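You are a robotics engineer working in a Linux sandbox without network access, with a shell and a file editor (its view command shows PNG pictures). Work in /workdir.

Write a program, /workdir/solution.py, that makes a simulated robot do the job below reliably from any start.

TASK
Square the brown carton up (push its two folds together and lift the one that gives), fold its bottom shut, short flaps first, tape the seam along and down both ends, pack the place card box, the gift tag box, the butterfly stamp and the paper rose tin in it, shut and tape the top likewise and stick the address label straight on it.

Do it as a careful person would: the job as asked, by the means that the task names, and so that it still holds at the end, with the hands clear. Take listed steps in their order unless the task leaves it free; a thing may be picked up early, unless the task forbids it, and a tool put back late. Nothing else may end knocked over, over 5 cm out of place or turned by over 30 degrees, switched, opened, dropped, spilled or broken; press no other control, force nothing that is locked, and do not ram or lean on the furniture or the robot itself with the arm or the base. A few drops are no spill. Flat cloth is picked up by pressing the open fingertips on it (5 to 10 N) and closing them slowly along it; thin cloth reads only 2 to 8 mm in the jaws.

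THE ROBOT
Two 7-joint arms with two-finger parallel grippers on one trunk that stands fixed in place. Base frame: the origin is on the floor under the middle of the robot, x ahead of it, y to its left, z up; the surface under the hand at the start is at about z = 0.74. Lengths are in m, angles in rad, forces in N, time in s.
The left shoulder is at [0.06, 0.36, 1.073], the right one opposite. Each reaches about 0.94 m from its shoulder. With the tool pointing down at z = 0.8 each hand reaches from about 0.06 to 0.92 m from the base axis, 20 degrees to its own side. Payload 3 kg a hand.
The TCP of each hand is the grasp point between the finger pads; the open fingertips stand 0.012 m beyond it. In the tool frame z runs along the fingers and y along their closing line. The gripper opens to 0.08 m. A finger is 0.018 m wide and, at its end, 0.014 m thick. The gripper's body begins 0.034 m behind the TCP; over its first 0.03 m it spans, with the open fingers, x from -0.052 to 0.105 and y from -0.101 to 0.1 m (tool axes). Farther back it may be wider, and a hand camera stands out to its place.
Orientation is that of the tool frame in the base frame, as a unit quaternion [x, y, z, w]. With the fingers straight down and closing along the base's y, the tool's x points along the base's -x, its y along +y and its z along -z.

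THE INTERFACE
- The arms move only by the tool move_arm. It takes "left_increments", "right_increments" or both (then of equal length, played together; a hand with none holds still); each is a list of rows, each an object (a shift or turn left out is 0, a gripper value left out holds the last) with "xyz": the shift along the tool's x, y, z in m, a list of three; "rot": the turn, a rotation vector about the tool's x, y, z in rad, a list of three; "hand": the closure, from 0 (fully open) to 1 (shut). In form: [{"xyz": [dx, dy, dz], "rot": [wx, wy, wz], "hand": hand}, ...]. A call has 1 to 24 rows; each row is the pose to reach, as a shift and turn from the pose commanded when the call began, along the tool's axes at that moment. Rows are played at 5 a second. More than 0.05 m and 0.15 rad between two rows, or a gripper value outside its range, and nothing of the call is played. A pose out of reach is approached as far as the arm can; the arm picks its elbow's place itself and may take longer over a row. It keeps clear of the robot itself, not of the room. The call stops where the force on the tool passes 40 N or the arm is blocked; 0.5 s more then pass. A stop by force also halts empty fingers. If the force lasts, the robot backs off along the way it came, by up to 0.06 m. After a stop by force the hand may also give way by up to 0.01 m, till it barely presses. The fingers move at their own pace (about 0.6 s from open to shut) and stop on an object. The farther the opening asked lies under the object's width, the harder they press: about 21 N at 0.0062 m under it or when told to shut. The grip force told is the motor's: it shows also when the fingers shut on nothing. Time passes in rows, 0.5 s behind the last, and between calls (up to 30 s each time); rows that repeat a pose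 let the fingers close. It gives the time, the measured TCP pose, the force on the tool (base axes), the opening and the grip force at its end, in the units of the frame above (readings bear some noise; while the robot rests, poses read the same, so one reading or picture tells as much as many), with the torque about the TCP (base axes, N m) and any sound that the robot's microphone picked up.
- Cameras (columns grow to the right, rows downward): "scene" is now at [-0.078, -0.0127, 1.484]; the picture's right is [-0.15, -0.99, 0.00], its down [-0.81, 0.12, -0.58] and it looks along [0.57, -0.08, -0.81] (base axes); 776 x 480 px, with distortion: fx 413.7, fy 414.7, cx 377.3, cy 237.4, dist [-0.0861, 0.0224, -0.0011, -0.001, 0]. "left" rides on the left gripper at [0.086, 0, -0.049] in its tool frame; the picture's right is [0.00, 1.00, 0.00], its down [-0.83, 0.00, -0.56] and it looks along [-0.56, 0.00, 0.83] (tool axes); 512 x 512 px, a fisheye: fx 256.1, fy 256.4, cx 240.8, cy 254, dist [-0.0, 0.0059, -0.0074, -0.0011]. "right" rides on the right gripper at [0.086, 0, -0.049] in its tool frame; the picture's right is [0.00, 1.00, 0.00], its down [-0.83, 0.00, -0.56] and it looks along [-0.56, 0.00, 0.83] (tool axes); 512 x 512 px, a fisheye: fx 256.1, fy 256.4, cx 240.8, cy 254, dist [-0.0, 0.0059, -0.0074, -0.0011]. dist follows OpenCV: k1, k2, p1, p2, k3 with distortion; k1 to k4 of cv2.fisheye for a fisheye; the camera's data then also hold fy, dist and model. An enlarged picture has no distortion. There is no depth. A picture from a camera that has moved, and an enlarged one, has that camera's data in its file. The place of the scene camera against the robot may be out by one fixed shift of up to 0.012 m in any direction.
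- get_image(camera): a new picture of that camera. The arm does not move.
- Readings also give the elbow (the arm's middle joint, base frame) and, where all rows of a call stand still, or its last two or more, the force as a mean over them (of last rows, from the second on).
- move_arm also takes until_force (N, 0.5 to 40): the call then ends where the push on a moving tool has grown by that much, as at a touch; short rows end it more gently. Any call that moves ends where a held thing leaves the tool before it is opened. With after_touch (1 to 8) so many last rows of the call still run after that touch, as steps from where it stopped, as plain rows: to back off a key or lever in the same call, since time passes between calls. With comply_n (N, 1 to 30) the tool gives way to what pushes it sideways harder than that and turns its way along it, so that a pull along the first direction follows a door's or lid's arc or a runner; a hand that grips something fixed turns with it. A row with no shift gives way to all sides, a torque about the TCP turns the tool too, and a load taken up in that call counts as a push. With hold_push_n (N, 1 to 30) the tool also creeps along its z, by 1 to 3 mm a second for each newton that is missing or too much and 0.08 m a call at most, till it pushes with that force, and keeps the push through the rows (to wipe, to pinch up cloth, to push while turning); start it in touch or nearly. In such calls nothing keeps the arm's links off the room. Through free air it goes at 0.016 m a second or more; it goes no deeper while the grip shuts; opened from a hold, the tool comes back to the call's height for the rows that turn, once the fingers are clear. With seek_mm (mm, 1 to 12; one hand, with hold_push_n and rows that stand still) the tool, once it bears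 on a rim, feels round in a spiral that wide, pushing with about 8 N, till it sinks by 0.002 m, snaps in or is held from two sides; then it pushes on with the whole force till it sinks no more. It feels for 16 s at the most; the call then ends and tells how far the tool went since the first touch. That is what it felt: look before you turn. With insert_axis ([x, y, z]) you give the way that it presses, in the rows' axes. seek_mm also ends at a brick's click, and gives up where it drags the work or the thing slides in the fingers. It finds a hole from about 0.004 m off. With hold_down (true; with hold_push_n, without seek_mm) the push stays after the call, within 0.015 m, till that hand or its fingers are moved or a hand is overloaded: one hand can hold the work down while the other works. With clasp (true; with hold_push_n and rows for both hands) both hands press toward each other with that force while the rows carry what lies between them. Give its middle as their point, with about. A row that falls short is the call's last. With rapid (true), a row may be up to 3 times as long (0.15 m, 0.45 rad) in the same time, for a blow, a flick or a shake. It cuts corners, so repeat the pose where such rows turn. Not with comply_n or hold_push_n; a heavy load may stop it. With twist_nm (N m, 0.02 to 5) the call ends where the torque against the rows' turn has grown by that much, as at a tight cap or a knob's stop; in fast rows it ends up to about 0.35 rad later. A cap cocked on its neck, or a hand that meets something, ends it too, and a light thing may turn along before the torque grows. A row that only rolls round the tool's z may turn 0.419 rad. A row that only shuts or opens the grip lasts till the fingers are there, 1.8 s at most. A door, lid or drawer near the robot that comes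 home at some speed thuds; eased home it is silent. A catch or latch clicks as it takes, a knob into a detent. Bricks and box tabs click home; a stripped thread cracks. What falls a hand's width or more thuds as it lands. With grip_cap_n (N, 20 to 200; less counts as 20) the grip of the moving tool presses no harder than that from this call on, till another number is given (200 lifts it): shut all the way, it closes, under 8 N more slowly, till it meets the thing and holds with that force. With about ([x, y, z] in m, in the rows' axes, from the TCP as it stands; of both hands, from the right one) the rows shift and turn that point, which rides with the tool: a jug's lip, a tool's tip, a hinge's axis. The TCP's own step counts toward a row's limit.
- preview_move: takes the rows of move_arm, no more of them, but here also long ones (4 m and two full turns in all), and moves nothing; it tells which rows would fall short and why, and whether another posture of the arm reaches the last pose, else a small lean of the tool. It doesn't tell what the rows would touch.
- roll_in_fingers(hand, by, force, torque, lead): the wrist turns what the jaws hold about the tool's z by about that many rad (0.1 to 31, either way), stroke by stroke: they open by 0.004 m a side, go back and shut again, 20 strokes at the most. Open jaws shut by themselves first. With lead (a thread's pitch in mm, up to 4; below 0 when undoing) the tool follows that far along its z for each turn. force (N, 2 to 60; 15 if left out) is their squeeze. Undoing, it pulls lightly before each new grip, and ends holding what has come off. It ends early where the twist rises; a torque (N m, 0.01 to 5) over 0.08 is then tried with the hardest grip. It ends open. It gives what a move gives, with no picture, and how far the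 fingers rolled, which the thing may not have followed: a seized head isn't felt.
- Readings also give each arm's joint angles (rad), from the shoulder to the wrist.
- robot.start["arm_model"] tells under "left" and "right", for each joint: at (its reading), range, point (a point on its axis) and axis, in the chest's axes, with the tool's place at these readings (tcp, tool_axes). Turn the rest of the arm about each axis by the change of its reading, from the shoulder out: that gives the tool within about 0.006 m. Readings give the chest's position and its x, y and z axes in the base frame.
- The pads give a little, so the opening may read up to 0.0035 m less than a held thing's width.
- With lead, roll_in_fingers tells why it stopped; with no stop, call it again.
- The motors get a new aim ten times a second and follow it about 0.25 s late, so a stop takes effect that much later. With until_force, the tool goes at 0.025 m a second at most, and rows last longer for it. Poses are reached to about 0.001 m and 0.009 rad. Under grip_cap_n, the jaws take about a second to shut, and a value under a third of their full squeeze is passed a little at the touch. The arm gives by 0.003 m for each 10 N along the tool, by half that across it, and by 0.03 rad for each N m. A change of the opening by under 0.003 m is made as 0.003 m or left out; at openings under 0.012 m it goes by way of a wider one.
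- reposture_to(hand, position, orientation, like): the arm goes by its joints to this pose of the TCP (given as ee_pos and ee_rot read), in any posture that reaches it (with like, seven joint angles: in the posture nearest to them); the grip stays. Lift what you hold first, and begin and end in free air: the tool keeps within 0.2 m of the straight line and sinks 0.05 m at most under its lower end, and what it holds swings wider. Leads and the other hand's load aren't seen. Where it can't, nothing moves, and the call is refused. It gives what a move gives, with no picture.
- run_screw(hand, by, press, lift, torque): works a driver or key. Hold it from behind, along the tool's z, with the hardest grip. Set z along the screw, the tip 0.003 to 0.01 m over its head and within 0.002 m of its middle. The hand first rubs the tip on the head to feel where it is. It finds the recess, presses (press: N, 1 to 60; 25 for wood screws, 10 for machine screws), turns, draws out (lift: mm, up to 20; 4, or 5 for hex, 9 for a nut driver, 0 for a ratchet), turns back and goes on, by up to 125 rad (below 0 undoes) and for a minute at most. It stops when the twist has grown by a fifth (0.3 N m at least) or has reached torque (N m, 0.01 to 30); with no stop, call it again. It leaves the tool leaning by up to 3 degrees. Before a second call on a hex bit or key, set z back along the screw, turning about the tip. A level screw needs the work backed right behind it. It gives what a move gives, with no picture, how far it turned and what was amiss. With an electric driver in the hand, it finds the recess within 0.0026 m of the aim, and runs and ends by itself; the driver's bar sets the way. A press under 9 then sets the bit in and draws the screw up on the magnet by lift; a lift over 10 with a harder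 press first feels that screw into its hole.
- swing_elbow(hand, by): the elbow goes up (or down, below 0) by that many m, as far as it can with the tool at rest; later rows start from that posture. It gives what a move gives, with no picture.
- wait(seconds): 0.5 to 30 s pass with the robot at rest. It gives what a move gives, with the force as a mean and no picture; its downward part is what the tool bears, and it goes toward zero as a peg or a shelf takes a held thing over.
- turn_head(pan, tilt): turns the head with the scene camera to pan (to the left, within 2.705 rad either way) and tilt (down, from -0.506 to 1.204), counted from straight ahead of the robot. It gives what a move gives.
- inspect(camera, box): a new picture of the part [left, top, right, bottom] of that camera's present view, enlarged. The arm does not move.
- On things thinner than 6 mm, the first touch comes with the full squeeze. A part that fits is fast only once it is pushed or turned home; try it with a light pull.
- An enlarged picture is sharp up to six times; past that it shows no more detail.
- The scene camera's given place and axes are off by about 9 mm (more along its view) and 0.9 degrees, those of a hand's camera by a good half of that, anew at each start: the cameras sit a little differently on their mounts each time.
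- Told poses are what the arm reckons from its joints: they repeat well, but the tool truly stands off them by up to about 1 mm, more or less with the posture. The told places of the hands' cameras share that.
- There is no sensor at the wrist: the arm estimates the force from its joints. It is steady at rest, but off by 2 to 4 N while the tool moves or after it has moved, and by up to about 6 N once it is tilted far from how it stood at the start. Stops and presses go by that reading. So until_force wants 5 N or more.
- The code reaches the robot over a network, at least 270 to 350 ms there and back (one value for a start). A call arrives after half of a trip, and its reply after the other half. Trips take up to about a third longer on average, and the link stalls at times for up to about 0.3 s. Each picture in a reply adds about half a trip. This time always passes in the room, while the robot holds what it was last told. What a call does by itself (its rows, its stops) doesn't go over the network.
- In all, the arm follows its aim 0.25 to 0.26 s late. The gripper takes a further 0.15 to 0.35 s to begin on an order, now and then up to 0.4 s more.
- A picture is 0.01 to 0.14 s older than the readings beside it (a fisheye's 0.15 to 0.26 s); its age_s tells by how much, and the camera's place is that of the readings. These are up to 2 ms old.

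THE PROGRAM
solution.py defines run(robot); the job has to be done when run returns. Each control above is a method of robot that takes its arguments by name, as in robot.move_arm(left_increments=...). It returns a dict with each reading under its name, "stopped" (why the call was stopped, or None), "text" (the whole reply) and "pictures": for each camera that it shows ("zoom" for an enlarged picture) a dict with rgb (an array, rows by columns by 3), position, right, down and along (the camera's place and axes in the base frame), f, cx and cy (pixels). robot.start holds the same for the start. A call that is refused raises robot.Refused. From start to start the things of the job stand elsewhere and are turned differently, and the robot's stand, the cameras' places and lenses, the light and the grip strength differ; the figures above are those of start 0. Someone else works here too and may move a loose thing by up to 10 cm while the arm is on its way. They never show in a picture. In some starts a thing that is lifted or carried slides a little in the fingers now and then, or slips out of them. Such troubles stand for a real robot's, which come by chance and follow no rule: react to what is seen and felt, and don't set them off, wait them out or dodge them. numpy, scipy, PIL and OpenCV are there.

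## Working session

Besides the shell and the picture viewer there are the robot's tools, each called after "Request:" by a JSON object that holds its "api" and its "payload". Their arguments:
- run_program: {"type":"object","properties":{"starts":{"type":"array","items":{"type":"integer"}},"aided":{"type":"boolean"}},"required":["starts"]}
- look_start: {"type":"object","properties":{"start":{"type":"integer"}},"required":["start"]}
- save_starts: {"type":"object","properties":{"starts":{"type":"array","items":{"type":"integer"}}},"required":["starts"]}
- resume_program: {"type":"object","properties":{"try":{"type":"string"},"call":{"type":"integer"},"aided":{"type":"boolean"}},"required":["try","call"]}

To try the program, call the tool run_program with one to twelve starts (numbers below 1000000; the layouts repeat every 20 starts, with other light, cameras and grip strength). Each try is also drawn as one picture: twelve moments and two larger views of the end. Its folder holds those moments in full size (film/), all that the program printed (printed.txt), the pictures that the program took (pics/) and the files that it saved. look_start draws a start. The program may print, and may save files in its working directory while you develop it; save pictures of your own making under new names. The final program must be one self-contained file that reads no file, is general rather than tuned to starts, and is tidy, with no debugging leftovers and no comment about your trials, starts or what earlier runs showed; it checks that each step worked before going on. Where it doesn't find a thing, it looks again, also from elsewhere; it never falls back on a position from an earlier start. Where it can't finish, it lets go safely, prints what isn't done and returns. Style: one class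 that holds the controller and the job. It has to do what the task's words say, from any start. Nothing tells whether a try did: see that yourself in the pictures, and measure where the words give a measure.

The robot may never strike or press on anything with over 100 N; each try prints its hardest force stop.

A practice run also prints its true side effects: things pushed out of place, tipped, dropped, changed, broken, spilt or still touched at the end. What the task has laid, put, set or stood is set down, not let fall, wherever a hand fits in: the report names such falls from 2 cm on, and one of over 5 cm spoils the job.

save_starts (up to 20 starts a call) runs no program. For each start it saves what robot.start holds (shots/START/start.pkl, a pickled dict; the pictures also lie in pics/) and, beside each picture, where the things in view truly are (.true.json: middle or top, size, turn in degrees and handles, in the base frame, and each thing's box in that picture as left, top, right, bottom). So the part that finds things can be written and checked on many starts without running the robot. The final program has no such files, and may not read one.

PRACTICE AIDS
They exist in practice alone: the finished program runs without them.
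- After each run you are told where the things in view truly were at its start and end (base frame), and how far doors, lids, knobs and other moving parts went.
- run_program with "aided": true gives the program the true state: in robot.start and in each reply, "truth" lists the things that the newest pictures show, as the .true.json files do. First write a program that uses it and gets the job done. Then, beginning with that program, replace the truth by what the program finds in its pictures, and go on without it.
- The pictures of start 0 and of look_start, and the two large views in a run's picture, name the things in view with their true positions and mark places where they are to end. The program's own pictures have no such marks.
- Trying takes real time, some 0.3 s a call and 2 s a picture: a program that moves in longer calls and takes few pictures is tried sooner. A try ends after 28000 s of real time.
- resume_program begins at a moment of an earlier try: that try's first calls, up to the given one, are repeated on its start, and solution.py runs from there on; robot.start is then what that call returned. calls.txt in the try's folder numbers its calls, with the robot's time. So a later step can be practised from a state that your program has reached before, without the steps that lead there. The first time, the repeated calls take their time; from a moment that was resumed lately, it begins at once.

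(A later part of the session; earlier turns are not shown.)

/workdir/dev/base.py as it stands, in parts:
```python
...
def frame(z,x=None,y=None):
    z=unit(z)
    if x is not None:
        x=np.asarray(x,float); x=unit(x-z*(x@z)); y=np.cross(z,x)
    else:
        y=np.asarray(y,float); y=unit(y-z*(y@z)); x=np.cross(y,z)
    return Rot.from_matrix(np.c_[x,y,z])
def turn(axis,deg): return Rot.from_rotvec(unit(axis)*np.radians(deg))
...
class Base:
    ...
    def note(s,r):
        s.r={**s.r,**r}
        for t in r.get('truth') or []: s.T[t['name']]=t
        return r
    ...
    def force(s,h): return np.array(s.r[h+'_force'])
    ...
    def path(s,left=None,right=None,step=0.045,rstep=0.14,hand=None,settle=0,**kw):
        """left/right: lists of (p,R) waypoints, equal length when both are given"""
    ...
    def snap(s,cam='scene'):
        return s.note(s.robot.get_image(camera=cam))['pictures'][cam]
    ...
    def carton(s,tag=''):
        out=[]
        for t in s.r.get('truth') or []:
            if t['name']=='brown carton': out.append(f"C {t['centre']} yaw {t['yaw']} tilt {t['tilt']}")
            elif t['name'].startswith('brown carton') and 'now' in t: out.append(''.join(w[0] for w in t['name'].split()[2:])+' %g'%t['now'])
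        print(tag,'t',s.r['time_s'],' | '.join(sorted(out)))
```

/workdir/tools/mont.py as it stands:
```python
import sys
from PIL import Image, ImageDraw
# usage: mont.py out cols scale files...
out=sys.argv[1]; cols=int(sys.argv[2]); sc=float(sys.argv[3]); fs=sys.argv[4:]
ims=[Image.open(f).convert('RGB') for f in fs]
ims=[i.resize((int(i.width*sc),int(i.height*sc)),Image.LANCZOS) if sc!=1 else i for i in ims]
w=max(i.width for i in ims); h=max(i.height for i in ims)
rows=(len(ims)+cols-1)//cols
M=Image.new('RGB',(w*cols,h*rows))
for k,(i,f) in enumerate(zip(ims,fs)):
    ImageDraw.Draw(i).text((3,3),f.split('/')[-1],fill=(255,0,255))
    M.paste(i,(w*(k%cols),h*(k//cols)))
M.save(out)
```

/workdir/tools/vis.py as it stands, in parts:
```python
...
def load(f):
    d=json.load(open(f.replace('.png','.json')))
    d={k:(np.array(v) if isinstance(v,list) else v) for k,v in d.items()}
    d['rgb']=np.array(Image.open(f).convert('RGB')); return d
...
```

```bash
cd /workdir; cat dev/e8.py; cat dev/e9.py; cat dev/e5.py; cat dev/e6.py
```

```text
def square(s):
    c=s.T['brown carton']; a=np.radians(c['yaw']); u=-np.array([np.cos(a),np.sin(a),0]); v=np.cross(u,Z)
    O=np.array(c['centre']); O[2]=0.743
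    E=np.array([0.0088,0,0.0123]); F=np.array([0,0,0.0123])
    def L(y,z,t=8,e=E):
        Rl=turn(v,-t)*frame(-Z,x=-u); return (O+u*y+Z*z-Rl.apply(e),Rl)
    def R(y,z,t=8,e=E):
        Rr=turn(v,t)*frame(-Z,x=u); return (O+u*y+Z*z-Rr.apply(e),Rr)
    def rep(tag): print(tag,'L',s.force('left'),'R',s.force('right'),'eR',np.round((s.pose('right')[0]-s.cmd['right'][0])*1e3,1),end=''); s.carton()
    s.path(left=[(O+u*0.23+Z*0.26,L(0,0)[1]),L(0.12,0.06)],right=[(O-u*0.37+Z*0.3,DOWN),R(-0.268,0.16)],hand={'left':0.4,'right':0.4})
    s.path(left=[L(0.118,0)],right=[R(-0.268,0.0055)],step=0.02)
    s.snap()
    def arc(a,d=0,t=8,out=0,sh=0,dz=0):
        A=np.radians(a); return R(-0.11-(0.15+out)*np.cos(A)+d+sh,(0.15+out)*np.sin(A)+dz,t)
    def lf(psi,t,sh=0,out=0,dz=0):
        A=np.radians(psi); return L(-0.11+sh+(0.22+out)*np.cos(A),(0.22+out)*np.sin(A)+dz,t)
    s.path(left=[L(0.10,0)],right=[R(-0.25,0.0055)],step=0.005); rep('push')
    s.path(left=[L(0.11-d,0) for d in (0.01,0.007,0.004,0.002)],right=[arc(a,d) for a,d in ((6,0.01),(12,0.007),(20,0.004),(30,0.002))],step=0.005); rep(30)
    for A,psi,tl,tr,sh in ((40,3,30,20,-0.01),(52,6,48,19,-0.025),(65,8,58,12,-0.04),(78,9,63,6,-0.05),(92,9,65,0,-0.05)):
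        s.path(left=[lf(psi,tl,sh,-0.001)],right=[arc(A,0,tr,-0.002,sh)],step=0.01); rep(A)
    s.snap()
    p,Rl=s.cmd['left']
    s.path(left=[(p+u*0.02+Z*0.002,Rl)],step=0.003); rep('left off')
    s.path(left=[(p+u*0.04+Z*0.04,Rl),(p+u*0.15+Z*0.2,Rl)]); rep('left off')
    for a in (105,120,135,145):
        s.path(right=[arc(a-7,0,-3,-0.002,sh),arc(a,0,-3,-0.002,sh)],step=0.01); rep(a)
    s.snap()
    for a in (130,115,100,85):
        s.path(right=[arc(a+7,0,0,0.000,sh),arc(a,0,0,0.001+(130-a)*1e-4,sh)],step=0.01); rep(a)
    s.by('right',[0,0,0.02],step=0.005)
    s.by('right',[0,-0.05,0.1])
    s.note(robot_.wait(seconds=5)); rep('wait')
    s.snap()
def run(robot):
    global robot_; robot_=robot
    s=Base(robot); square(s)
E=np.array([0.0088,0,0.0123]); F=np.array([0,0,0.0123])
def run(robot):
    s=Base(robot)
    def rep(tag): print(tag,'L',s.force('left'),'R',s.force('right'),end=''); s.carton()
    u=Y; v=X; C=np.array([0.508,0.012,0.818]); off=np.array([0,0,0.042]); t=86
    def H(side,C,a,d,roll=None):
        R=turn(u,a-45 if roll is None else roll)*turn(v,-side*t)*frame(-Z,x=-side*u)
        return (C+turn(u,a).apply(off)+side*u*(0.113+d)-R.apply(E),R)
    def both(C,a,d,roll=None): return dict(left=[H(1,C,a,d,roll)],right=[H(-1,C,a,d,roll)])
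    s.path(**both(C+Z*0.13,0,0.04,0),hand=0.5); s.snap()
    s.path(**both(C+Z*0.03,0,0.025)); s.show()
    s.path(**both(C,0,0.008),step=0.02)
    s.path(**both(C,0,-0.003),step=0.003); rep('clasp')
    Ls=[];Rs=[]
    for a in range(0,91,6):
        A=np.radians(a); c=C*[1,1,0]+Z*(0.74+0.127*np.sin(A)+0.078*np.cos(A)+0.012)+u*0.04*a/90
        Ls.append(H(1,c,a,-0.003)); Rs.append(H(-1,c,a,-0.003))
    s.path(left=Ls,right=Rs); rep('turned'); s.show()
    C=C*[1,1,0]+Z*0.867+u*0.04
    s.path(**both(C,90,-0.003),step=0.004); rep('down'); s.snap()
    s.path(**both(C,90,0.02),step=0.006); rep('open')
    s.path(**both(C+Z*0.2,90,0.08,0)); s.snap(); rep('clear')
    for t in s.r['truth']:
        if 'carton' in t['name']: print(t['name'],t.get('centre'),t.get('pivot'))
def run(robot):
    s=Base(robot)
    H=np.array([0.564,-0.354,0.769]); ag=0.045; cg=0.008; B=np.radians(25)
    def gun(tag):
        for t in s.r['truth']:
            if 'tape' in t['name']: print(tag,t['name'],t.get('centre'),t.get('yaw'),t.get('tilt'),t.get('handles'))
    def tool(h,a,b):
        c=np.cross(a,b); return h+ag*a+cg*c, frame(a*np.sin(B)-c*np.cos(B),x=a*np.cos(B)+c*np.sin(B))
    p,R=tool(H,X,Y)
    s.go('right',[0.55,-0.35,1.05],DOWN)
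    s.go('right',p+[0,0,0.2],turn(Z,90)*DOWN,hand=0.4)
    s.go('right',p+[0,0,0.2],turn(Z,175)*DOWN); s.show(hs=['right'])
    s.go('right',p+[0,0,0.06],R); s.go('right',p,R,step=0.01); s.show(hs=['right'])
    s.grip('right',1,settle=3); print(s.r['right_gripper_force'],s.r['right_finger_gap'])
    s.snap(); gun('gripped')
    s.by('right',[0,0,0.15],step=0.02); gun('lifted')
    s.snap('right')
    m=np.array([np.cos(np.radians(115)),np.sin(np.radians(115)),0])
    def G(p,lean):
        t=np.radians(lean); a=-Z*np.cos(t)-m*np.sin(t); b=-m*np.cos(t)+Z*np.sin(t)
        return tool(p-0.2357*a+0.0314*b,a,b)
    P0=np.array([0.64,-0.16,0.752+0.011])
    s.path(right=[G(P0+[0,0,0.1],25)]); s.show(hs=['right']); s.snap(); gun('up')
    s.path(right=[G(P0+[0,0,0.006],25)],step=0.02)
    def rep(tag):
        r=s.note(robot.wait(seconds=0.5)); print(tag,'F',r['right_force'],r['right_ft_torque'],'e',np.round((s.pose('right')[0]-s.cmd['right'][0])*1e3,1),r['right_finger_gap'],r['text'].split('time_s')[0],r['text'].split('head pan')[1][24:],end=''); gun(''); 
    rep('above')
    for dz in (0.003,0,-0.002,-0.004):
        s.path(right=[G(P0+[0,0,dz],25)]); rep(dz)
    P0[2]-=0.003
    for d in (0.005,0.01,0.02,0.04,0.08,0.12):
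        s.path(right=[G(P0+m*d,25)],step=0.005); rep(d)
    s.carton()
    P1=P0+m*0.12
    s.go('left',*s.cam_pose(P1+[0.05,0.2,0.16],P1-m*0.03,Z)) if 0 else None
    s.zoom('scene',[330,150,530,300])
    for dz in (0.01,0.03):
        s.path(right=[G(P1+[0,0,dz]+m*dz*0.5,25)],step=0.005); rep(dz)
    s.zoom('scene',[330,150,530,300])
    P2=P1+[0,0,0.03]+m*0.015
    for lean in (15,5,-5,-15,-25,-35):
        s.path(right=[G(P2,lean)],rstep=0.04); rep(lean)
    s.zoom('scene',[330,150,530,300]); s.carton()
    s.by('right',[0,0,0.06],step=0.005); rep('up'); s.zoom('scene',[330,150,530,300]); s.carton()
    print([t['name'] for t in s.r['truth']])
def run(robot):
    s=Base(robot)
    ag=0.046; cg=0.0148; B=np.radians(28.8)
    def tool(h,a,b):
        c=np.cross(a,b); return h+ag*a+cg*c, frame(a*np.sin(B)-c*np.cos(B),x=a*np.cos(B)+c*np.sin(B))
    m=np.array([np.cos(np.radians(120)),np.sin(np.radians(120)),0])
    def G(p,lean):
        t=np.radians(lean); a=-Z*np.cos(t)-m*np.sin(t); b=-m*np.cos(t)+Z*np.sin(t)
        return tool(p-0.2357*a+0.0314*b,a,b)
    def rep(tag):
        r=s.r; print(tag,'F',r['right_force'],'e',np.round((s.pose('right')[0]-s.cmd['right'][0])*1e3,1),r['text'].split('head pan')[1][24:-30])
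    s.go('left',[0.5,0.45,1.1],DOWN)
    s.path(right=[G(np.array([0.635,-0.04,0.86]),15)])
    for P0,lean in (([0.635,-0.07,0.763],45),([0.635,-0.07,0.763],0),([0.635,-0.07,0.763],-20),([0.62,0.06,0.761],25),([0.70,-0.33,0.751],30)):
        P0=np.array(P0)
        s.path(right=[G(P0+[0,0,0.04],lean),G(P0+[0,0,0.003],lean)],step=0.03); rep('above')
        s.path(right=[G(P0+[0,0,-0.005],lean)],step=0.002,settle=4); rep('press')
        s.path(right=[G(P0+m*0.05+[0,0,-0.005],lean)],step=0.005); rep('roll')
        s.path(right=[G(P0+m*0.06+[0,0,0.05],lean)],step=0.01); rep('up')
    s.by('right',[0,-0.15,0.1]); s.snap('scene'); s.snap('left')
```

```bash
cd /workdir; cat runs/026_start7/printed.txt | tail -30; cat shots/7/pics/*scene.true.json | python3 -c "
import json,sys
d=json.load(sys.stdin)
for t in (d if isinstance(d,list) else d.get('things',d)): print(t)
"; ls runs/002_start0/pics runs/003_start0/pics; cat tools/kin.py tools/vis.py
```

```text
 l t 55.7 p [0.5138 0.1631 0.8838] e [ 0.2  0.2 -0.6] F [2.3, -1.4, 1.8] gap 0.0399 q [-1.39  1.55  1.2   2.47  0.14  0.45  0.3 ]
 r t 55.7 p [ 0.5133 -0.1378  0.8844] e [-0.3  1.1  0. ] F [-3.6, 1.6, 0.3] gap 0.0399 q [ 2.12 -0.92 -2.07  2.37  1.18  0.82 -0.39]
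clasp L [ 1.1 10.8  1.2] R [-3.7 -8.7  1.2] t 58.5 C [0.509, 0.014, 0.742] yaw -90.0 tilt 0 | bbf 0.1 | btf 0.1 | bw 90.4 | ftf 0.1 | lbf -0 | ltf -0 | lw 89.6 | rbf -0 | rtf -0 | rw 89.6
turned L [1.9 5.2 0.7] R [-3.5 -6.7 -1. ] t 62.5 C [0.432, 0.053, 0.877] yaw -90.0 tilt 89 | bbf 0.1 | btf 0.1 | bw 89.8 | ftf 0.1 | lbf -0 | ltf -0 | lw 90.2 | rbf -0 | rtf -0 | rw 90.2
 l t 62.5 p [0.5455 0.179  0.8726] e [ 1.1  4.1 -0.8] F [1.9, 5.2, 0.7] gap 0.0399 q [-1.12  1.13  1.08  2.25  0.74  0.83  1.48]
 r t 62.5 p [ 0.5458 -0.074   0.873 ] e [ 1.4 -3.1 -0.4] F [-3.5, -6.7, -1.0] gap 0.0399 q [ 2.45 -0.91 -2.22  2.17  1.23  0.92  1.23]
down L [1.5 6.2 3.6] R [-3.3 -7.4 -0.2] t 64.0 C [0.432, 0.052, 0.866] yaw -90.0 tilt 90 | bbf 0.1 | btf 0.1 | bw 89.6 | ftf 0.6 | lbf -0 | ltf -0 | lw 90.4 | rbf -0 | rtf -0 | rw 90.4
open L [ 2.5 -2.  -0.6] R [-3.3  1.   0.9] t 66.2 C [0.431, 0.053, 0.866] yaw -90.0 tilt 90 | bbf 0.1 | btf 0.1 | bw 89.7 | fbf 0.1 | ftf 0.9 | lbf -0 | ltf -0 | lw 90.3 | rbf -0 | rtf -0 | rw 90.3
clear L [ 0.9 -0.2  1. ] R [-3.7  0.1 -0.7] t 68.2 C [0.431, 0.053, 0.866] yaw -90.0 tilt 90 | bbf 0.1 | bw 89.7 | fbf 0.1 | lbf -0 | ltf -0 | lw 90.3 | rbf -0 | rtf -0 | rw 90.3
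brown carton [0.431, 0.053, 0.866] None
brown carton inside None None
brown carton left bottom flap [0.509, 0.165, 0.951] [0.509, 0.165, 0.913]
brown carton right bottom flap [0.507, -0.059, 0.951] [0.507, -0.059, 0.913]
brown carton left wall [0.509, 0.165, 0.866] [0.584, 0.163, 0.866]
brown carton right wall [0.508, -0.059, 0.866] [0.432, -0.057, 0.866]
brown carton back bottom flap [0.585, 0.053, 0.955] [0.585, 0.053, 0.917]
brown carton front bottom flap [0.431, 0.053, 0.955] [0.431, 0.053, 0.917]
brown carton back wall [0.585, 0.053, 0.866] [0.582, -0.057, 0.866]
brown carton left top flap [0.509, 0.165, 0.782] [0.509, 0.165, 0.82]
brown carton right top flap [0.507, -0.059, 0.782] [0.507, -0.059, 0.82]
{'name': 'brown carton', 'centre': [0.51, 0.07, 0.742], 'size': [0.22, 0.101, 0.004], 'yaw': -90.0, 'tilt': 0, 'foot_top_z': [0.74, 0.743]}
{'name': 'place card box', 'centre': [0.523, 0.368, 0.762], 'size': [0.055, 0.1, 0.032], 'yaw': 101.0, 'tilt': 0, 'foot_top_z': [0.746, 0.778], 'box': [233, 222, 261, 262]}
{'name': 'brown carton inside', 'top': [0.465, 0.07, 0.818], 'size': [0.208, 0.138], 'yaw': -90.0}
{'name': 'gift tag box', 'centre': [0.502, 0.46, 0.76], 'size': [0.05, 0.085, 0.028], 'yaw': 101.0, 'tilt': 0, 'foot_top_z': [0.746, 0.774], 'box': [196, 229, 224, 264]}
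{'name': 'butterfly stamp', 'centre': [0.653, 0.393, 0.759], 'size': [0.05, 0.05, 0.026], 'yaw': 106.0, 'tilt': 0, 'foot_top_z': [0.746, 0.772], 'box': [241, 195, 262, 216]}
{'name': 'paper rose tin', 'centre': [0.635, 0.486, 0.762], 'size': [0.052, 0.052, 0.032], 'yaw': 101.0, 'tilt': 0, 'foot_top_z': [0.746, 0.778], 'box': [206, 197, 228, 219]}
{'name': 'address label', 'centre': [0.544, -0.435, 0.815], 'size': [0.076, 0.114, 0.0], 'yaw': -90.0, 'tilt': 0, 'foot_top_z': [0.814, 0.816], 'box': [550, 219, 593, 256]}
{'name': 'carton leaflet', 'centre': [0.83, -0.02, 0.873], 'size': [0.42, 0.193, 0.265], 'yaw': -90.0, 'tilt': 0, 'foot_top_z': [0.74, 1.005], 'box': [329, 82, 486, 200]}
{'name': 'brown carton back top flap', 'centre': [0.599, -0.08, 0.751], 'handles': [[0.629, -0.08, 0.751]], 'moves': 'turns', 'axis': [0.0, 1.0, 0.0], 'pivot': [0.561, -0.08, 0.751], 'now': 0.0, 'shut_open': [90.0, 0.0], 'box': [383, 217, 465, 243]}
{'name': 'brown carton back wall', 'centre': [0.51, -0.08, 0.751], 'moves': 'turns', 'axis': [-1.0, 0.0, 0.0], 'pivot': [0.51, -0.19, 0.749], 'now': 178.0, 'shut_open': [90.0, 0.0], 'box': [378, 239, 471, 277]}
{'name': 'red parcel tape gun', 'centre': [0.53, -0.29, 0.769], 'size': [0.307, 0.125, 0.058], 'yaw': 0.0, 'tilt': 0, 'foot_top_z': [0.74, 0.798], 'handles': [[0.436, -0.307, 0.769]], 'box': [479, 200, 534, 307]}
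{'name': 'order board', 'centre': [0.575, 0.426, 0.743], 'size': [0.19, 0.26, 0.006], 'yaw': 101.0, 'tilt': 0, 'foot_top_z': [0.74, 0.746], 'box': [189, 193, 271, 274]}
{'name': 'brown carton front top flap', 'centre': [0.599, 0.07, 0.742], 'handles': [[0.629, 0.07, 0.742]], 'moves': 'turns', 'axis': [0.0, -1.0, 0.0], 'pivot': [0.561, 0.07, 0.742], 'now': 0.0, 'shut_open': [90.0, 0.0], 'box': [380, 220, 384, 240]}
{'name': 'brown carton back bottom flap', 'centre': [0.421, -0.08, 0.751], 'handles': [[0.391, -0.116, 0.751]], 'moves': 'turns', 'axis': [0.0, -1.0, 0.0], 'pivot': [0.459, -0.08, 0.751], 'now': 0.0, 'shut_open': [90.0, 0.0], 'box': [379, 272, 473, 304]}
{'name': 'brown carton left top flap', 'centre': [0.595, 0.105, 0.748], 'handles': [[0.625, 0.105, 0.748]], 'moves': 'turns', 'axis': [0.0, 1.0, -0.03], 'pivot': [0.557, 0.105, 0.748], 'now': 0.0, 'shut_open': [90.0, 0.0], 'box': [325, 217, 381, 240]}
{'name': 'brown carton left bottom flap', 'centre': [0.425, 0.105, 0.748], 'handles': [[0.395, 0.081, 0.749]], 'moves': 'turns', 'axis': [0.0, -1.0, 0.03], 'pivot': [0.463, 0.105, 0.748], 'now': 0.0, 'shut_open': [90.0, 0.0], 'box': [314, 268, 378, 298]}
runs/002_start0/pics:
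000_left.json
000_left.png
000_right.json
000_right.png
000_scene.json
000_scene.png
002_zoom.json
002_zoom.png
003_zoom.json
003_zoom.png
004_zoom.json
004_zoom.png
005_zoom.json
005_zoom.png
006_zoom.json
006_zoom.png
007_zoom.json
007_zoom.png
009_zoom.json
009_zoom.png
010_zoom.json
010_zoom.png
012_zoom.json
012_zoom.png
015_zoom.json
015_zoom.png

runs/003_start0/pics:
000_left.json
000_left.png
000_right.json
000_right.png
000_scene.json
000_scene.png
003_zoom.json
003_zoom.png
006_zoom.json
006_zoom.png
008_zoom.json
008_zoom.png
010_zoom.json
010_zoom.png
013_zoom.json
013_zoom.png
015_zoom.json
015_zoom.png
import numpy as np, pickle
from scipy.spatial.transform import Rotation as Rot
AM=pickle.load(open('/workdir/shots/0/start.pkl','rb'))['arm_model']
CH=np.array([0,0,1.073])
def rod(a,t):
    K=np.array([[0,-a[2],a[1]],[a[2],0,-a[0]],[-a[1],a[0],0]]); return np.eye(3)+np.sin(t)*K+(1-np.cos(t))*K@K
class Arm:
    def __init__(s,h):
        m=AM[h]; s.q0=np.array(m['at']); s.lim=np.array(m['range']); s.P=np.array(m['point'])+CH
        s.A=np.array(m['axis']); s.A/=np.linalg.norm(s.A,axis=1)[:,None]; s.tcp=np.array(m['tcp'])+CH; s.R0=Rot.from_matrix(np.array(m['tool_axes']).T).as_matrix()
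    def fk(s,q):
        R=np.eye(3); t=np.zeros(3); P=[];A=[]
        for i in range(7):
            P.append(R@s.P[i]+t); A.append(R@s.A[i]); Ri=rod(s.A[i],q[i]-s.q0[i])
            t=t+R@(s.P[i]-Ri@s.P[i]); R=R@Ri
        return R@s.tcp+t,R@s.R0,np.array(P),np.array(A)
    def ik(s,p,R,q,it=60,null=0.1,margin=0.03):
        q=np.array(q,float); Rm=R.as_matrix(); mid=s.lim.mean(1); half=(s.lim[:,1]-s.lim[:,0])/2
        for k in range(it):
            pc,Rc,P,A=s.fk(q); e=np.r_[p-pc,0.3*Rot.from_matrix(Rm@Rc.T).as_rotvec()]
            J=np.r_[np.cross(A,pc-P).T,0.3*A.T]; Ji=J.T@np.linalg.inv(J@J.T+1e-4*np.eye(6))
            u=(q-mid)/half; g=-u**5*half
            dq=Ji@e+(null if k<it-8 else 0)*(np.eye(7)-Ji@J)@g
            n=np.abs(dq).max(); dq*=min(1,0.3/max(n,1e-9))
            q=np.clip(q+dq,s.lim[:,0]+margin,s.lim[:,1]-margin)
            if n<1e-4: break
        pc,Rc,P,A=s.fk(q)
        return q,np.linalg.norm(p-pc)+0.3*Rot.from_matrix(Rm@Rc.T).magnitude()
    def margin(s,q): return np.minimum(q-s.lim[:,0],s.lim[:,1]-q)
ARM={h:Arm(h) for h in ('left','right')}
if __name__=='__main__':
    np.set_printoptions(precision=4,suppress=True)
    print(ARM['right'].fk([-0.819,-1.213,1.482,2.763,2.852,0.855,0.49])[0],'vs 0.5069 -0.1578 1.0281')
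    print(ARM['left'].fk([-0.54,0.52,0.8,2.67,-1.79,0.4,1.93])[0],'vs 0.3645 0.1797 0.7593')
    for h in ARM:
        p,R,P,A=ARM[h].fk(np.zeros(7)); print(h,p,R,P,A,sep='\n')
import numpy as np, json, cv2
from PIL import Image
def load(f):
    d=json.load(open(f.replace('.png','.json')))
    d={k:(np.array(v) if isinstance(v,list) else v) for k,v in d.items()}
    d['rgb']=np.array(Image.open(f).convert('RGB')); return d
def project(c,P):
    P=np.asarray(P,float)-c['position']; x,y,z=P@c['right'],P@c['down'],P@c['along']
    z=np.maximum(z,1e-6); x=x/z; y=y/z; k=c.get('dist')
    if c.get('model')=='fisheye':
        r=np.hypot(x,y)+1e-12; t=np.arctan(r); g=t*(1+k[0]*t**2+k[1]*t**4+k[2]*t**6+k[3]*t**8)/r; x=x*g; y=y*g
    elif k is not None:
        r2=x*x+y*y; g=1+k[0]*r2+k[1]*r2**2+k[4]*r2**3
        x,y=x*g+2*k[2]*x*y+k[3]*(r2+2*x*x),y*g+k[2]*(r2+2*y*y)+2*k[3]*x*y
    return np.stack([c['cx']+c['f']*x,c['cy']+c.get('fy',c['f'])*y],-1)
def ray(c,u,v):
    p=np.array([[[(u-c['cx'])/c['f'],(v-c['cy'])/c.get('fy',c['f'])]]],float)
    if c.get('model')=='fisheye': p=cv2.fisheye.undistortPoints(p,np.eye(3),c['dist'])
    elif c.get('dist') is not None: p=cv2.undistortPoints(p,np.eye(3),c['dist'])
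    x,y=p[0,0]; d=c['along']+x*c['right']+y*c['down']; return d/np.linalg.norm(d)
def onz(c,u,v,z):
    d=ray(c,u,v); return c['position']+d*(z-c['position'][2])/d[2]
def tri(obs):
    A=np.zeros((3,3)); b=np.zeros(3)
    for c,u,v in obs:
        d=ray(c,u,v); M=np.eye(3)-np.outer(d,d); A+=M; b+=M@c['position']
    return np.linalg.solve(A,b)
def rect(c,o,ex,ey,w,h,res):
    """image with pixel (i,j) at o+ex*i*res+ey*j*res"""
    I,J=np.meshgrid(np.arange(int(w/res)),np.arange(int(h/res)))
    P=np.array(o)+I[...,None]*res*np.array(ex)+J[...,None]*res*np.array(ey)
    uv=project(c,P).astype(np.float32)
    return cv2.remap(c['rgb'],uv[...,0],uv[...,1],cv2.INTER_LINEAR)
```

View /workdir/runs/026_start7/film.png

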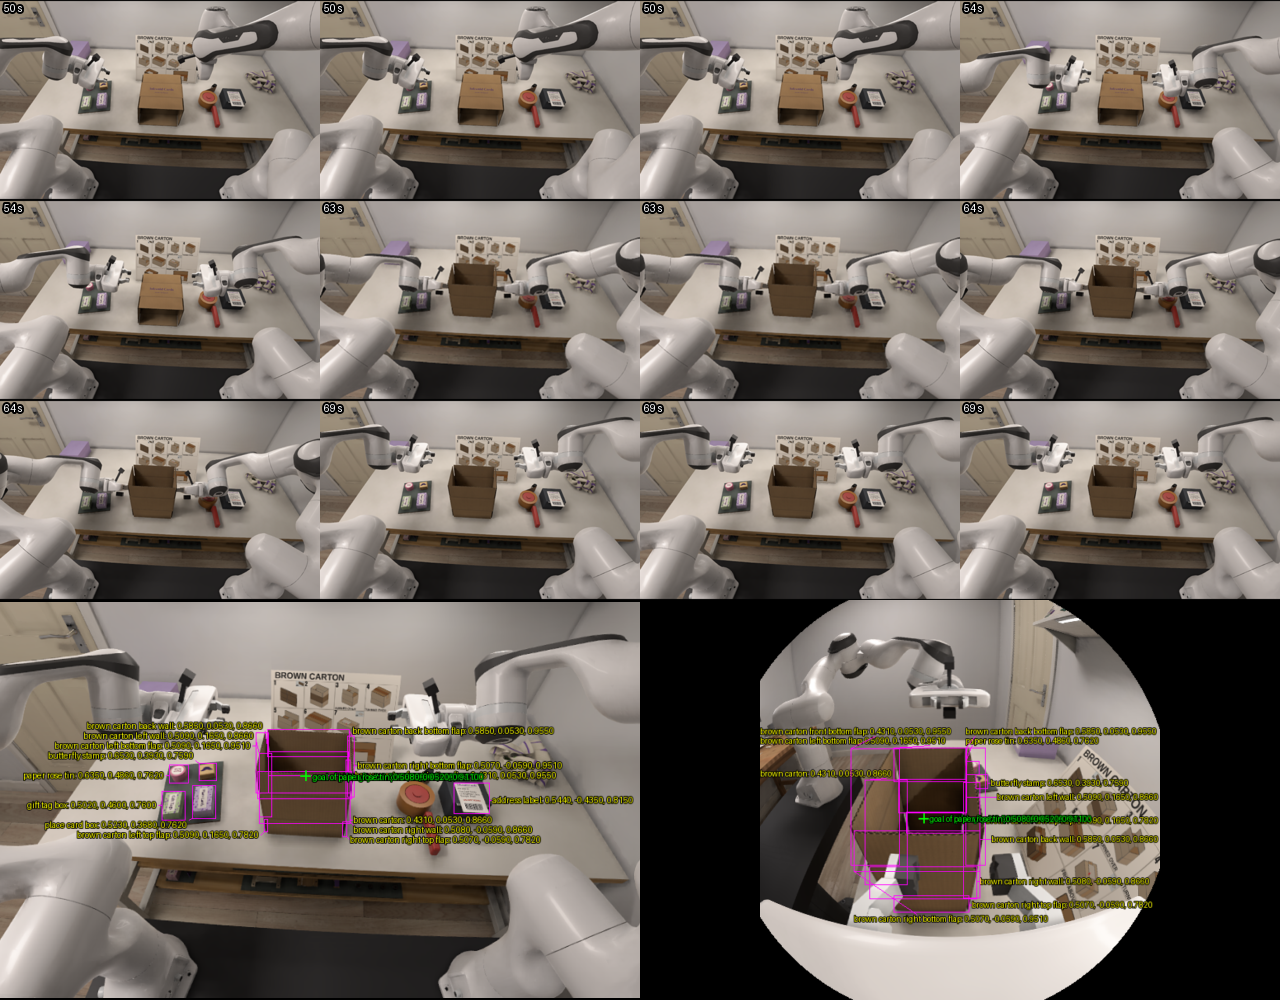

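```bash
cd /workdir; python3 tools/mont.py /tmp/m.png 2 1 runs/002_start0/pics/00[2-7]_zoom.png; python3 tools/mont.py /tmp/m2.png 3 1 runs/003_start0/pics/0*_zoom.png
```

```text
(no output)
```

View /tmp/m.png

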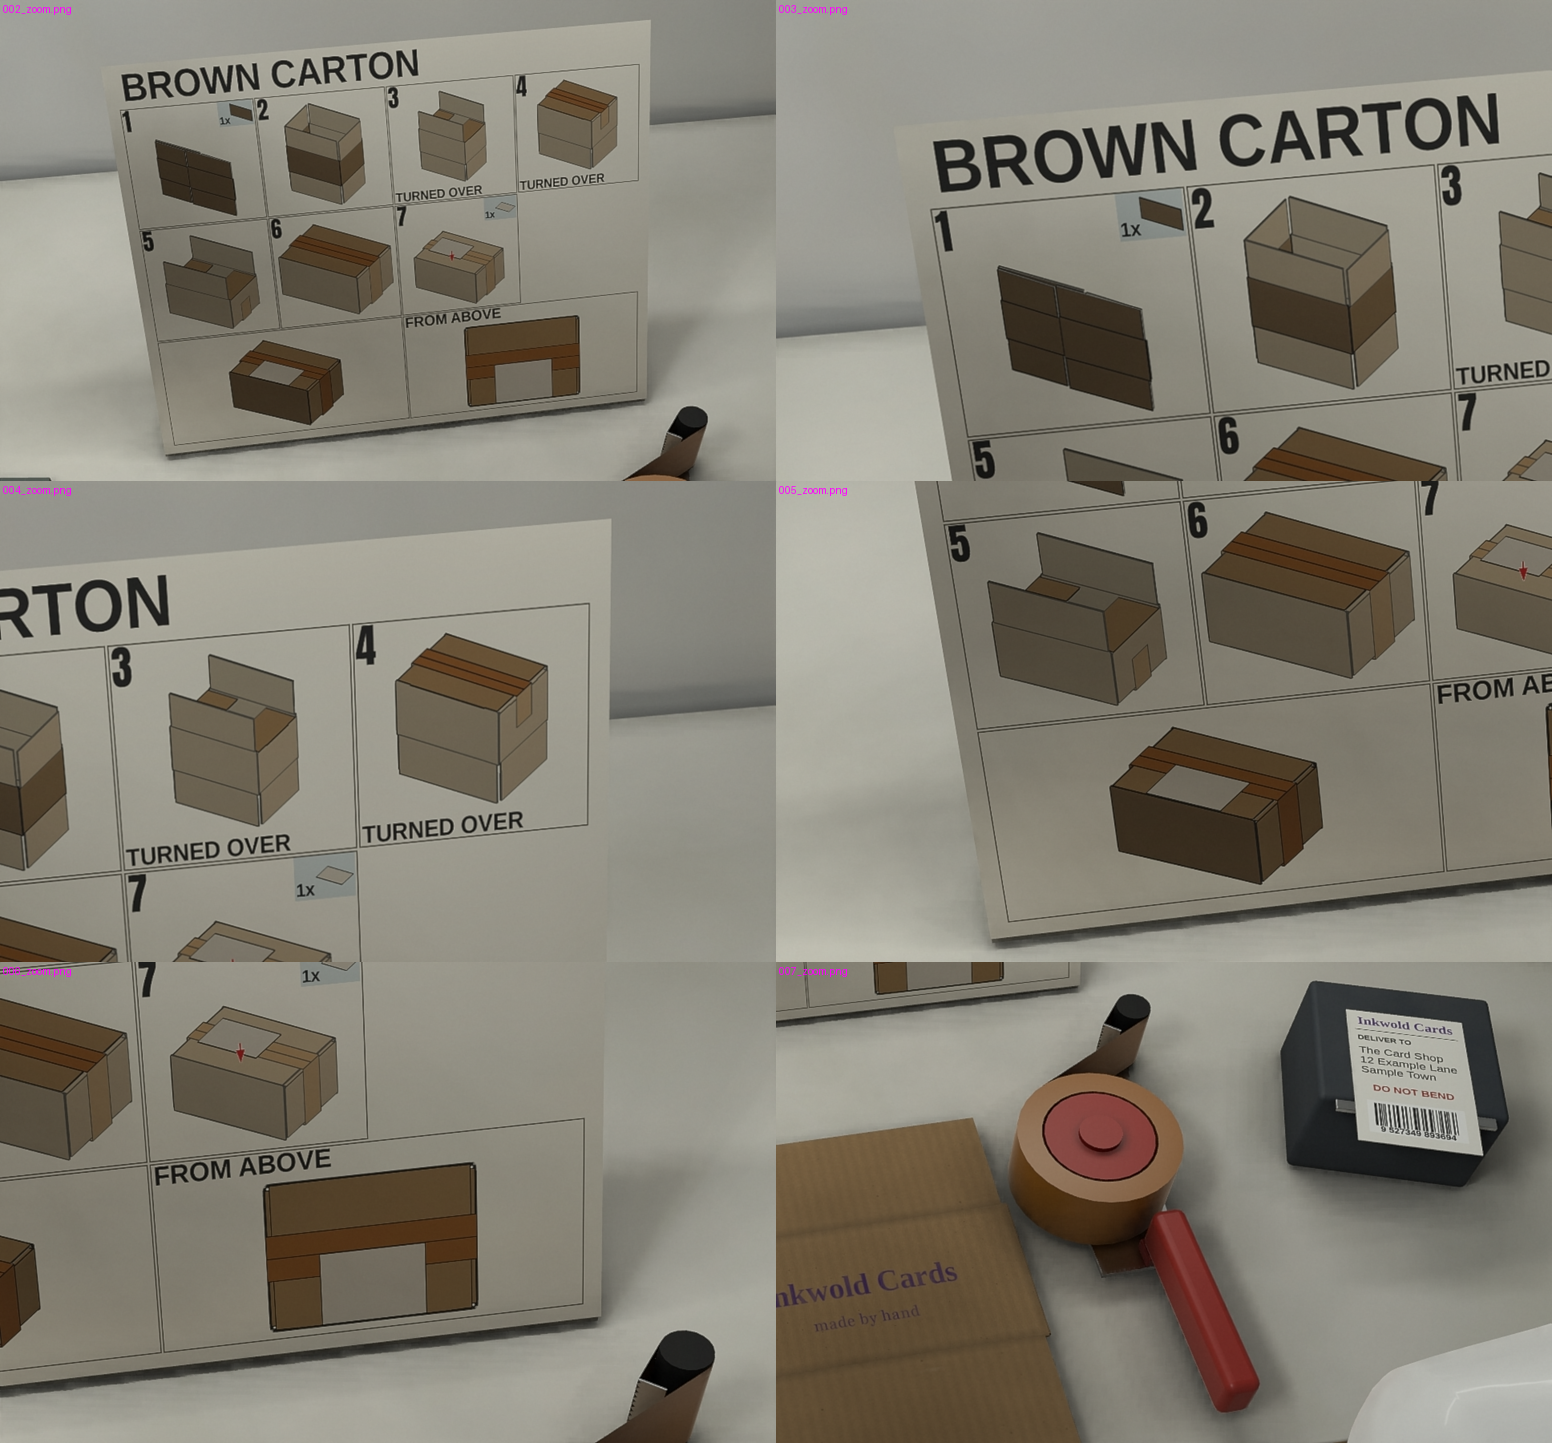

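View /tmp/m2.png

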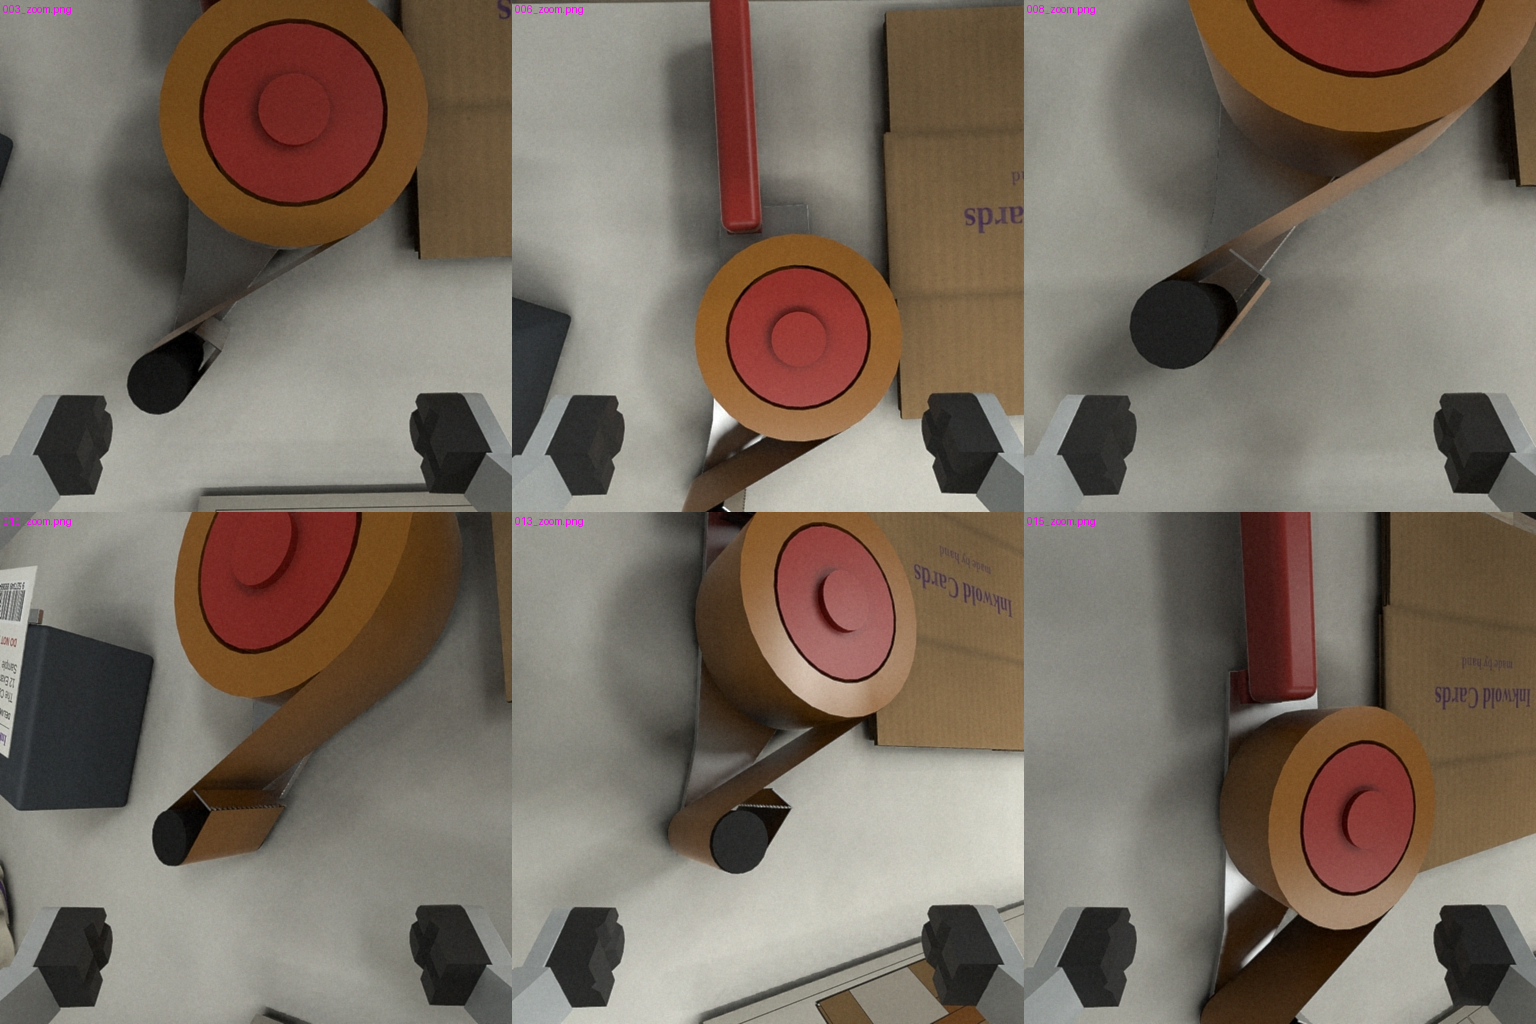

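```bash
cd /workdir; cat > dev/e11.py <<'EOF'
E=np.array([0.0088,0,0.0123]); F=np.array([0,0,0.0123]); EB=np.array([-0.0088,0,0.0123])
def run(robot):
    s=Base(robot)
    def rep(tag): print(tag,'L',s.force('left'),'R',s.force('right'),end=''); s.carton()
    u=Y; v=X; C=np.array([0.508,0.053,0.913])
    def H(side,du,dz,t,e):
        R=turn(v,-side*t)*frame(-Z,x=-side*u)
        return (C+side*u*(0.11+du)+Z*dz-R.apply(e),R)
    def both(du,dz,t,e=F): return dict(left=[H(1,du,dz,t,e)],right=[H(-1,du,dz,t,e)])
    s.path(**both(0.04,0.1,70),hand=1); s.snap()
    s.path(**both(0.012,0.035,70)); rep('start')
    for a,t in ((5,70),(15,70),(30,70),(45,68),(60,65),(75,62),(90,60),(105,55)):
        A=np.radians(a); r=0.03
        s.path(**both(-r*np.sin(A)+0.003*np.cos(A),r*np.cos(A)+0.003*np.sin(A),t,EB),step=0.005); rep(a)
    s.snap()
    for a,t in ((90,60),(70,65),(50,68),(30,70)):
        A=np.radians(a); r=0.03
        s.path(**both(-r*np.sin(A)+0.003*np.cos(A),r*np.cos(A)+0.003*np.sin(A),t,EB),step=0.005); rep(a)
    s.path(**both(0.06,0.08,70)); s.snap(); rep('off')
    s.note(robot.wait(seconds=10)); rep('wait')
    for t in s.r['truth']:
        if 'flap' in t['name']: print(t)
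EOF
cat dev/base.py dev/e11.py > solution.py
```

```text
(no output)
```

Request:
{"api": "resume_program", "payload": {"try": "026_start7", "call": 37, "aided": true}}

```text
start 7: the program ran to its end; ended at 101 s after 19 calls; force stops 0; side effects: none; picture: runs/027_start7/film.png
truly, at the start (base frame, m): brown carton middle [0.51, 0.07, 0.742], turned -90.0 degrees; place card box middle [0.523, 0.368, 0.762], turned 101.0 degrees; brown carton inside top [0.465, 0.07, 0.818], turned -90.0 degrees; gift tag box middle [0.502, 0.46, 0.76], turned 101.0 degrees; butterfly stamp middle [0.653, 0.393, 0.759], turned 106.0 degrees; paper rose tin middle [0.635, 0.486, 0.762], turned 101.0 degrees; address label middle [0.544, -0.435, 0.815], turned -90.0 degrees; carton leaflet middle [0.83, -0.02, 0.873], turned -90.0 degrees; brown carton back top flap middle [0.599, -0.08, 0.751], turned to 0.0 degrees (shut 90.0, open 0.0); brown carton back wall middle [0.51, -0.08, 0.751], turned to 178.0 degrees (shut 90.0, open 0.0); red parcel tape gun middle [0.53, -0.29, 0.769], turned 0.0 degrees; order board middle [0.575, 0.426, 0.743], turned 101.0 degrees; brown carton front top flap middle [0.599, 0.07, 0.742], turned to 0.0 degrees (shut 90.0, open 0.0); brown carton back bottom flap middle [0.421, -0.08, 0.751], turned to 0.0 degrees (shut 90.0, open 0.0); brown carton left top flap middle [0.595, 0.105, 0.748], turned to 0.0 degrees (shut 90.0, open 0.0); brown carton left bottom flap middle [0.425, 0.105, 0.748], turned to 0.0 degrees (shut 90.0, open 0.0)
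truly, at the end (base frame, m): brown carton middle [0.431, 0.054, 0.866], turned -90.0 degrees; place card box middle [0.523, 0.368, 0.762], turned 101.0 degrees; brown carton inside top [0.508, 0.053, 0.911], turned -90.0 degrees; gift tag box middle [0.502, 0.46, 0.76], turned 101.0 degrees; butterfly stamp middle [0.653, 0.393, 0.759], turned 106.0 degrees; paper rose tin middle [0.635, 0.486, 0.762], turned 101.0 degrees; address label middle [0.544, -0.435, 0.815], turned -90.0 degrees; brown carton left bottom flap middle [0.509, 0.135, 0.938], turned to 50.5 degrees (shut 90.0, open 0.0); brown carton right bottom flap middle [0.508, -0.029, 0.937], turned to 50.8 degrees (shut 90.0, open 0.0); brown carton right wall middle [0.508, -0.059, 0.866], turned to 89.7 degrees (shut 90.0, open 0.0); brown carton left wall middle [0.509, 0.165, 0.866], turned to 89.7 degrees (shut 90.0, open 0.0); brown carton front bottom flap middle [0.431, 0.054, 0.955], turned to 0.1 degrees (shut 90.0, open 0.0); brown carton back bottom flap middle [0.585, 0.052, 0.955], turned to 0.0 degrees (shut 90.0, open 0.0); brown carton right top flap middle [0.508, -0.059, 0.782], turned to -0.0 degrees (shut 90.0, open 0.0); brown carton left top flap middle [0.509, 0.165, 0.782], turned to -0.0 degrees (shut 90.0, open 0.0); brown carton back wall middle [0.585, 0.052, 0.866], turned to 90.3 degrees (shut 90.0, open 0.0)
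truly, parts that move: brown carton back top flap turns from 90 (shut) to 0 (open) degrees: 0 at the start, 0 to 0.1 on the way, 0.1 at the end; brown carton back wall turns from 90 (shut) to 0 (open) degrees: 178 at the start, 89.6 to 178 on the way, 90.3 at the end; brown carton front top flap turns from 90 (shut) to 0 (open) degrees: 0 at the start, 0 to 0 on the way, 0 at the end; brown carton back bottom flap turns from 90 (shut) to 0 (open) degrees: 0 at the start, 0 to 0.1 on the way, 0 at the end; brown carton left top flap turns from 90 (shut) to 0 (open) degrees: 0 at the start, 0 to 0 on the way, -0 at the end; brown carton left bottom flap turns from 90 (shut) to 0 (open) degrees: 0 at the start, 0 to 97.4 on the way, 50.5 at the end; brown carton right wall turns from 90 (shut) to 0 (open) degrees: 86.4 at the start, 86.4 to 90.4 on the way, 89.7 at the end; brown carton left wall turns from 90 (shut) to 0 (open) degrees: 86.4 at the start, 86.4 to 90.4 on the way, 89.7 at the end
f 0 | bw 89.8 | fbf 0.1 | lbf 97.3 | ltf -0 | lw 90.2 | rbf 98 | rtf -0 | rw 90.2
90 L [3.6 0.3 3.4] R [-2.5  1.7  2.8] t 84.2 C [0.431, 0.053, 0.866] yaw -90.0 tilt 90 | bbf 0 | bw 89.9 | fbf 0.1 | lbf 84.9 | ltf -0 | lw 90.1 | rbf 85.7 | rtf -0 | rw 90.1
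70 L [1.8 0.7 1.8] R [-2.4  1.6  0. ] t 85.7 C [0.431, 0.053, 0.866] yaw -90.0 tilt 90 | bbf 0 | bw 90 | fbf 0.1 | lbf 67.7 | ltf -0 | lw 90 | rbf 67.2 | rtf -0 | rw 90
50 L [ 3.5 -1.2 -0.4] R [-1.9  1.4 -1.3] t 87.1 C [0.431, 0.054, 0.866] yaw -90.0 tilt 90 | bbf 0 | bw 90.3 | fbf 0.1 | lbf 50.5 | ltf -0 | lw 89.7 | rbf 50.8 | rtf -0 | rw 89.7
30 L [ 2.1 -2.4 -2. ] R [-1.9  0.2 -0.2] t 88.5 C [0.431, 0.054, 0.866] yaw -90.0 tilt 90 | bbf 0 | bw 90.3 | fbf 0.1 | lbf 50.5 | ltf -0 | lw 89.7 | rbf 50.8 | rtf -0 | rw 89.7
off L [ 1.5 -0.2 -0.1] R [-2.7  1.2  0.7] t 89.7 C [0.431, 0.054, 0.866] yaw -90.0 tilt 90 | bbf 0 | bw 90.3 | fbf 0.1 | lbf 50.5 | ltf -0 | lw 89.7 | rbf 50.8 | rtf -0 | rw 89.7
wait L [ 1.4 -0.1  0.1] R [-3.1  1.1  1.1] t 101.1 C [0.431, 0.054, 0.866] yaw -90.0 tilt 90 | bbf 0 | bw 90.3 | fbf 0.1 | lbf 50.5 | ltf -0 | lw 89.7 | rbf 50.8 | rtf -0 | rw 89.7
{'name': 'brown carton left bottom flap', 'centre': [0.509, 0.135, 0.938], 'handles': [[0.532, 0.112, 0.956]], 'moves': 'turns', 'axis': [1.0, -0.01, 0.0], 'pivot': [0.509, 0.165, 0.913], 'now': 50.5, 'shut_open': [90.0, 0.0]}
{'name': 'brown carton right bottom flap', 'centre': [0.508, -0.029, 0.937], 'handles': [[0.484, -0.006, 0.956]], 'moves': 'turns', 'axis': [-1.0, 0.01, 0.0], 'pivot': [0.508, -0.059, 0.913], 'now': 50.8, 'shut_open': [90.0, 0.0]}
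{'name': 'brown carton front bottom flap', 'centre': [0.431, 0.054, 0.955], 'handles': [[0.432, 0.089, 0.985]], 'moves': 'turns', 'axis': [0.0, 1.0, 0.0], 'pivot': [0.431, 0.054, 0.917], 'now': 0.1, 'shut_open': [90.0, 0.0]}
{'name': 'brown carton back bottom flap', 'centre': [0.585, 0.052, 0.955], 'handles': [[0.585, 0.017, 0.985]], 'moves': 'turns', 'axis': [0.0, -1.0, 0.0], 'pivot': [0.585, 0.052, 0.917], 'now': 0.0, 'shut_open': [90.0, 0.0]}
{'name': 'brown carton right top flap', 'centre': [0.508, -0.059, 0.782], 'handles': [[0.508, -0.059, 0.752]], 'moves': 'turns', 'axis': [1.0, -0.01, 0.0], 'pivot': [0.508, -0.059, 0.82], 'now': -0.0, 'shut_open': [90.0, 0.0]}
{'name': 'brown carton left top flap', 'centre': [0.509, 0.165, 0.782], 'handles': [[0.509, 0.165, 0.752]], 'moves': 'turns', 'axis': [-1.0, 0.01, 0.0], 'pivot': [0.509, 0.165, 0.82], 'now': -0.0, 'shut_open': [90.0, 0.0]}
```

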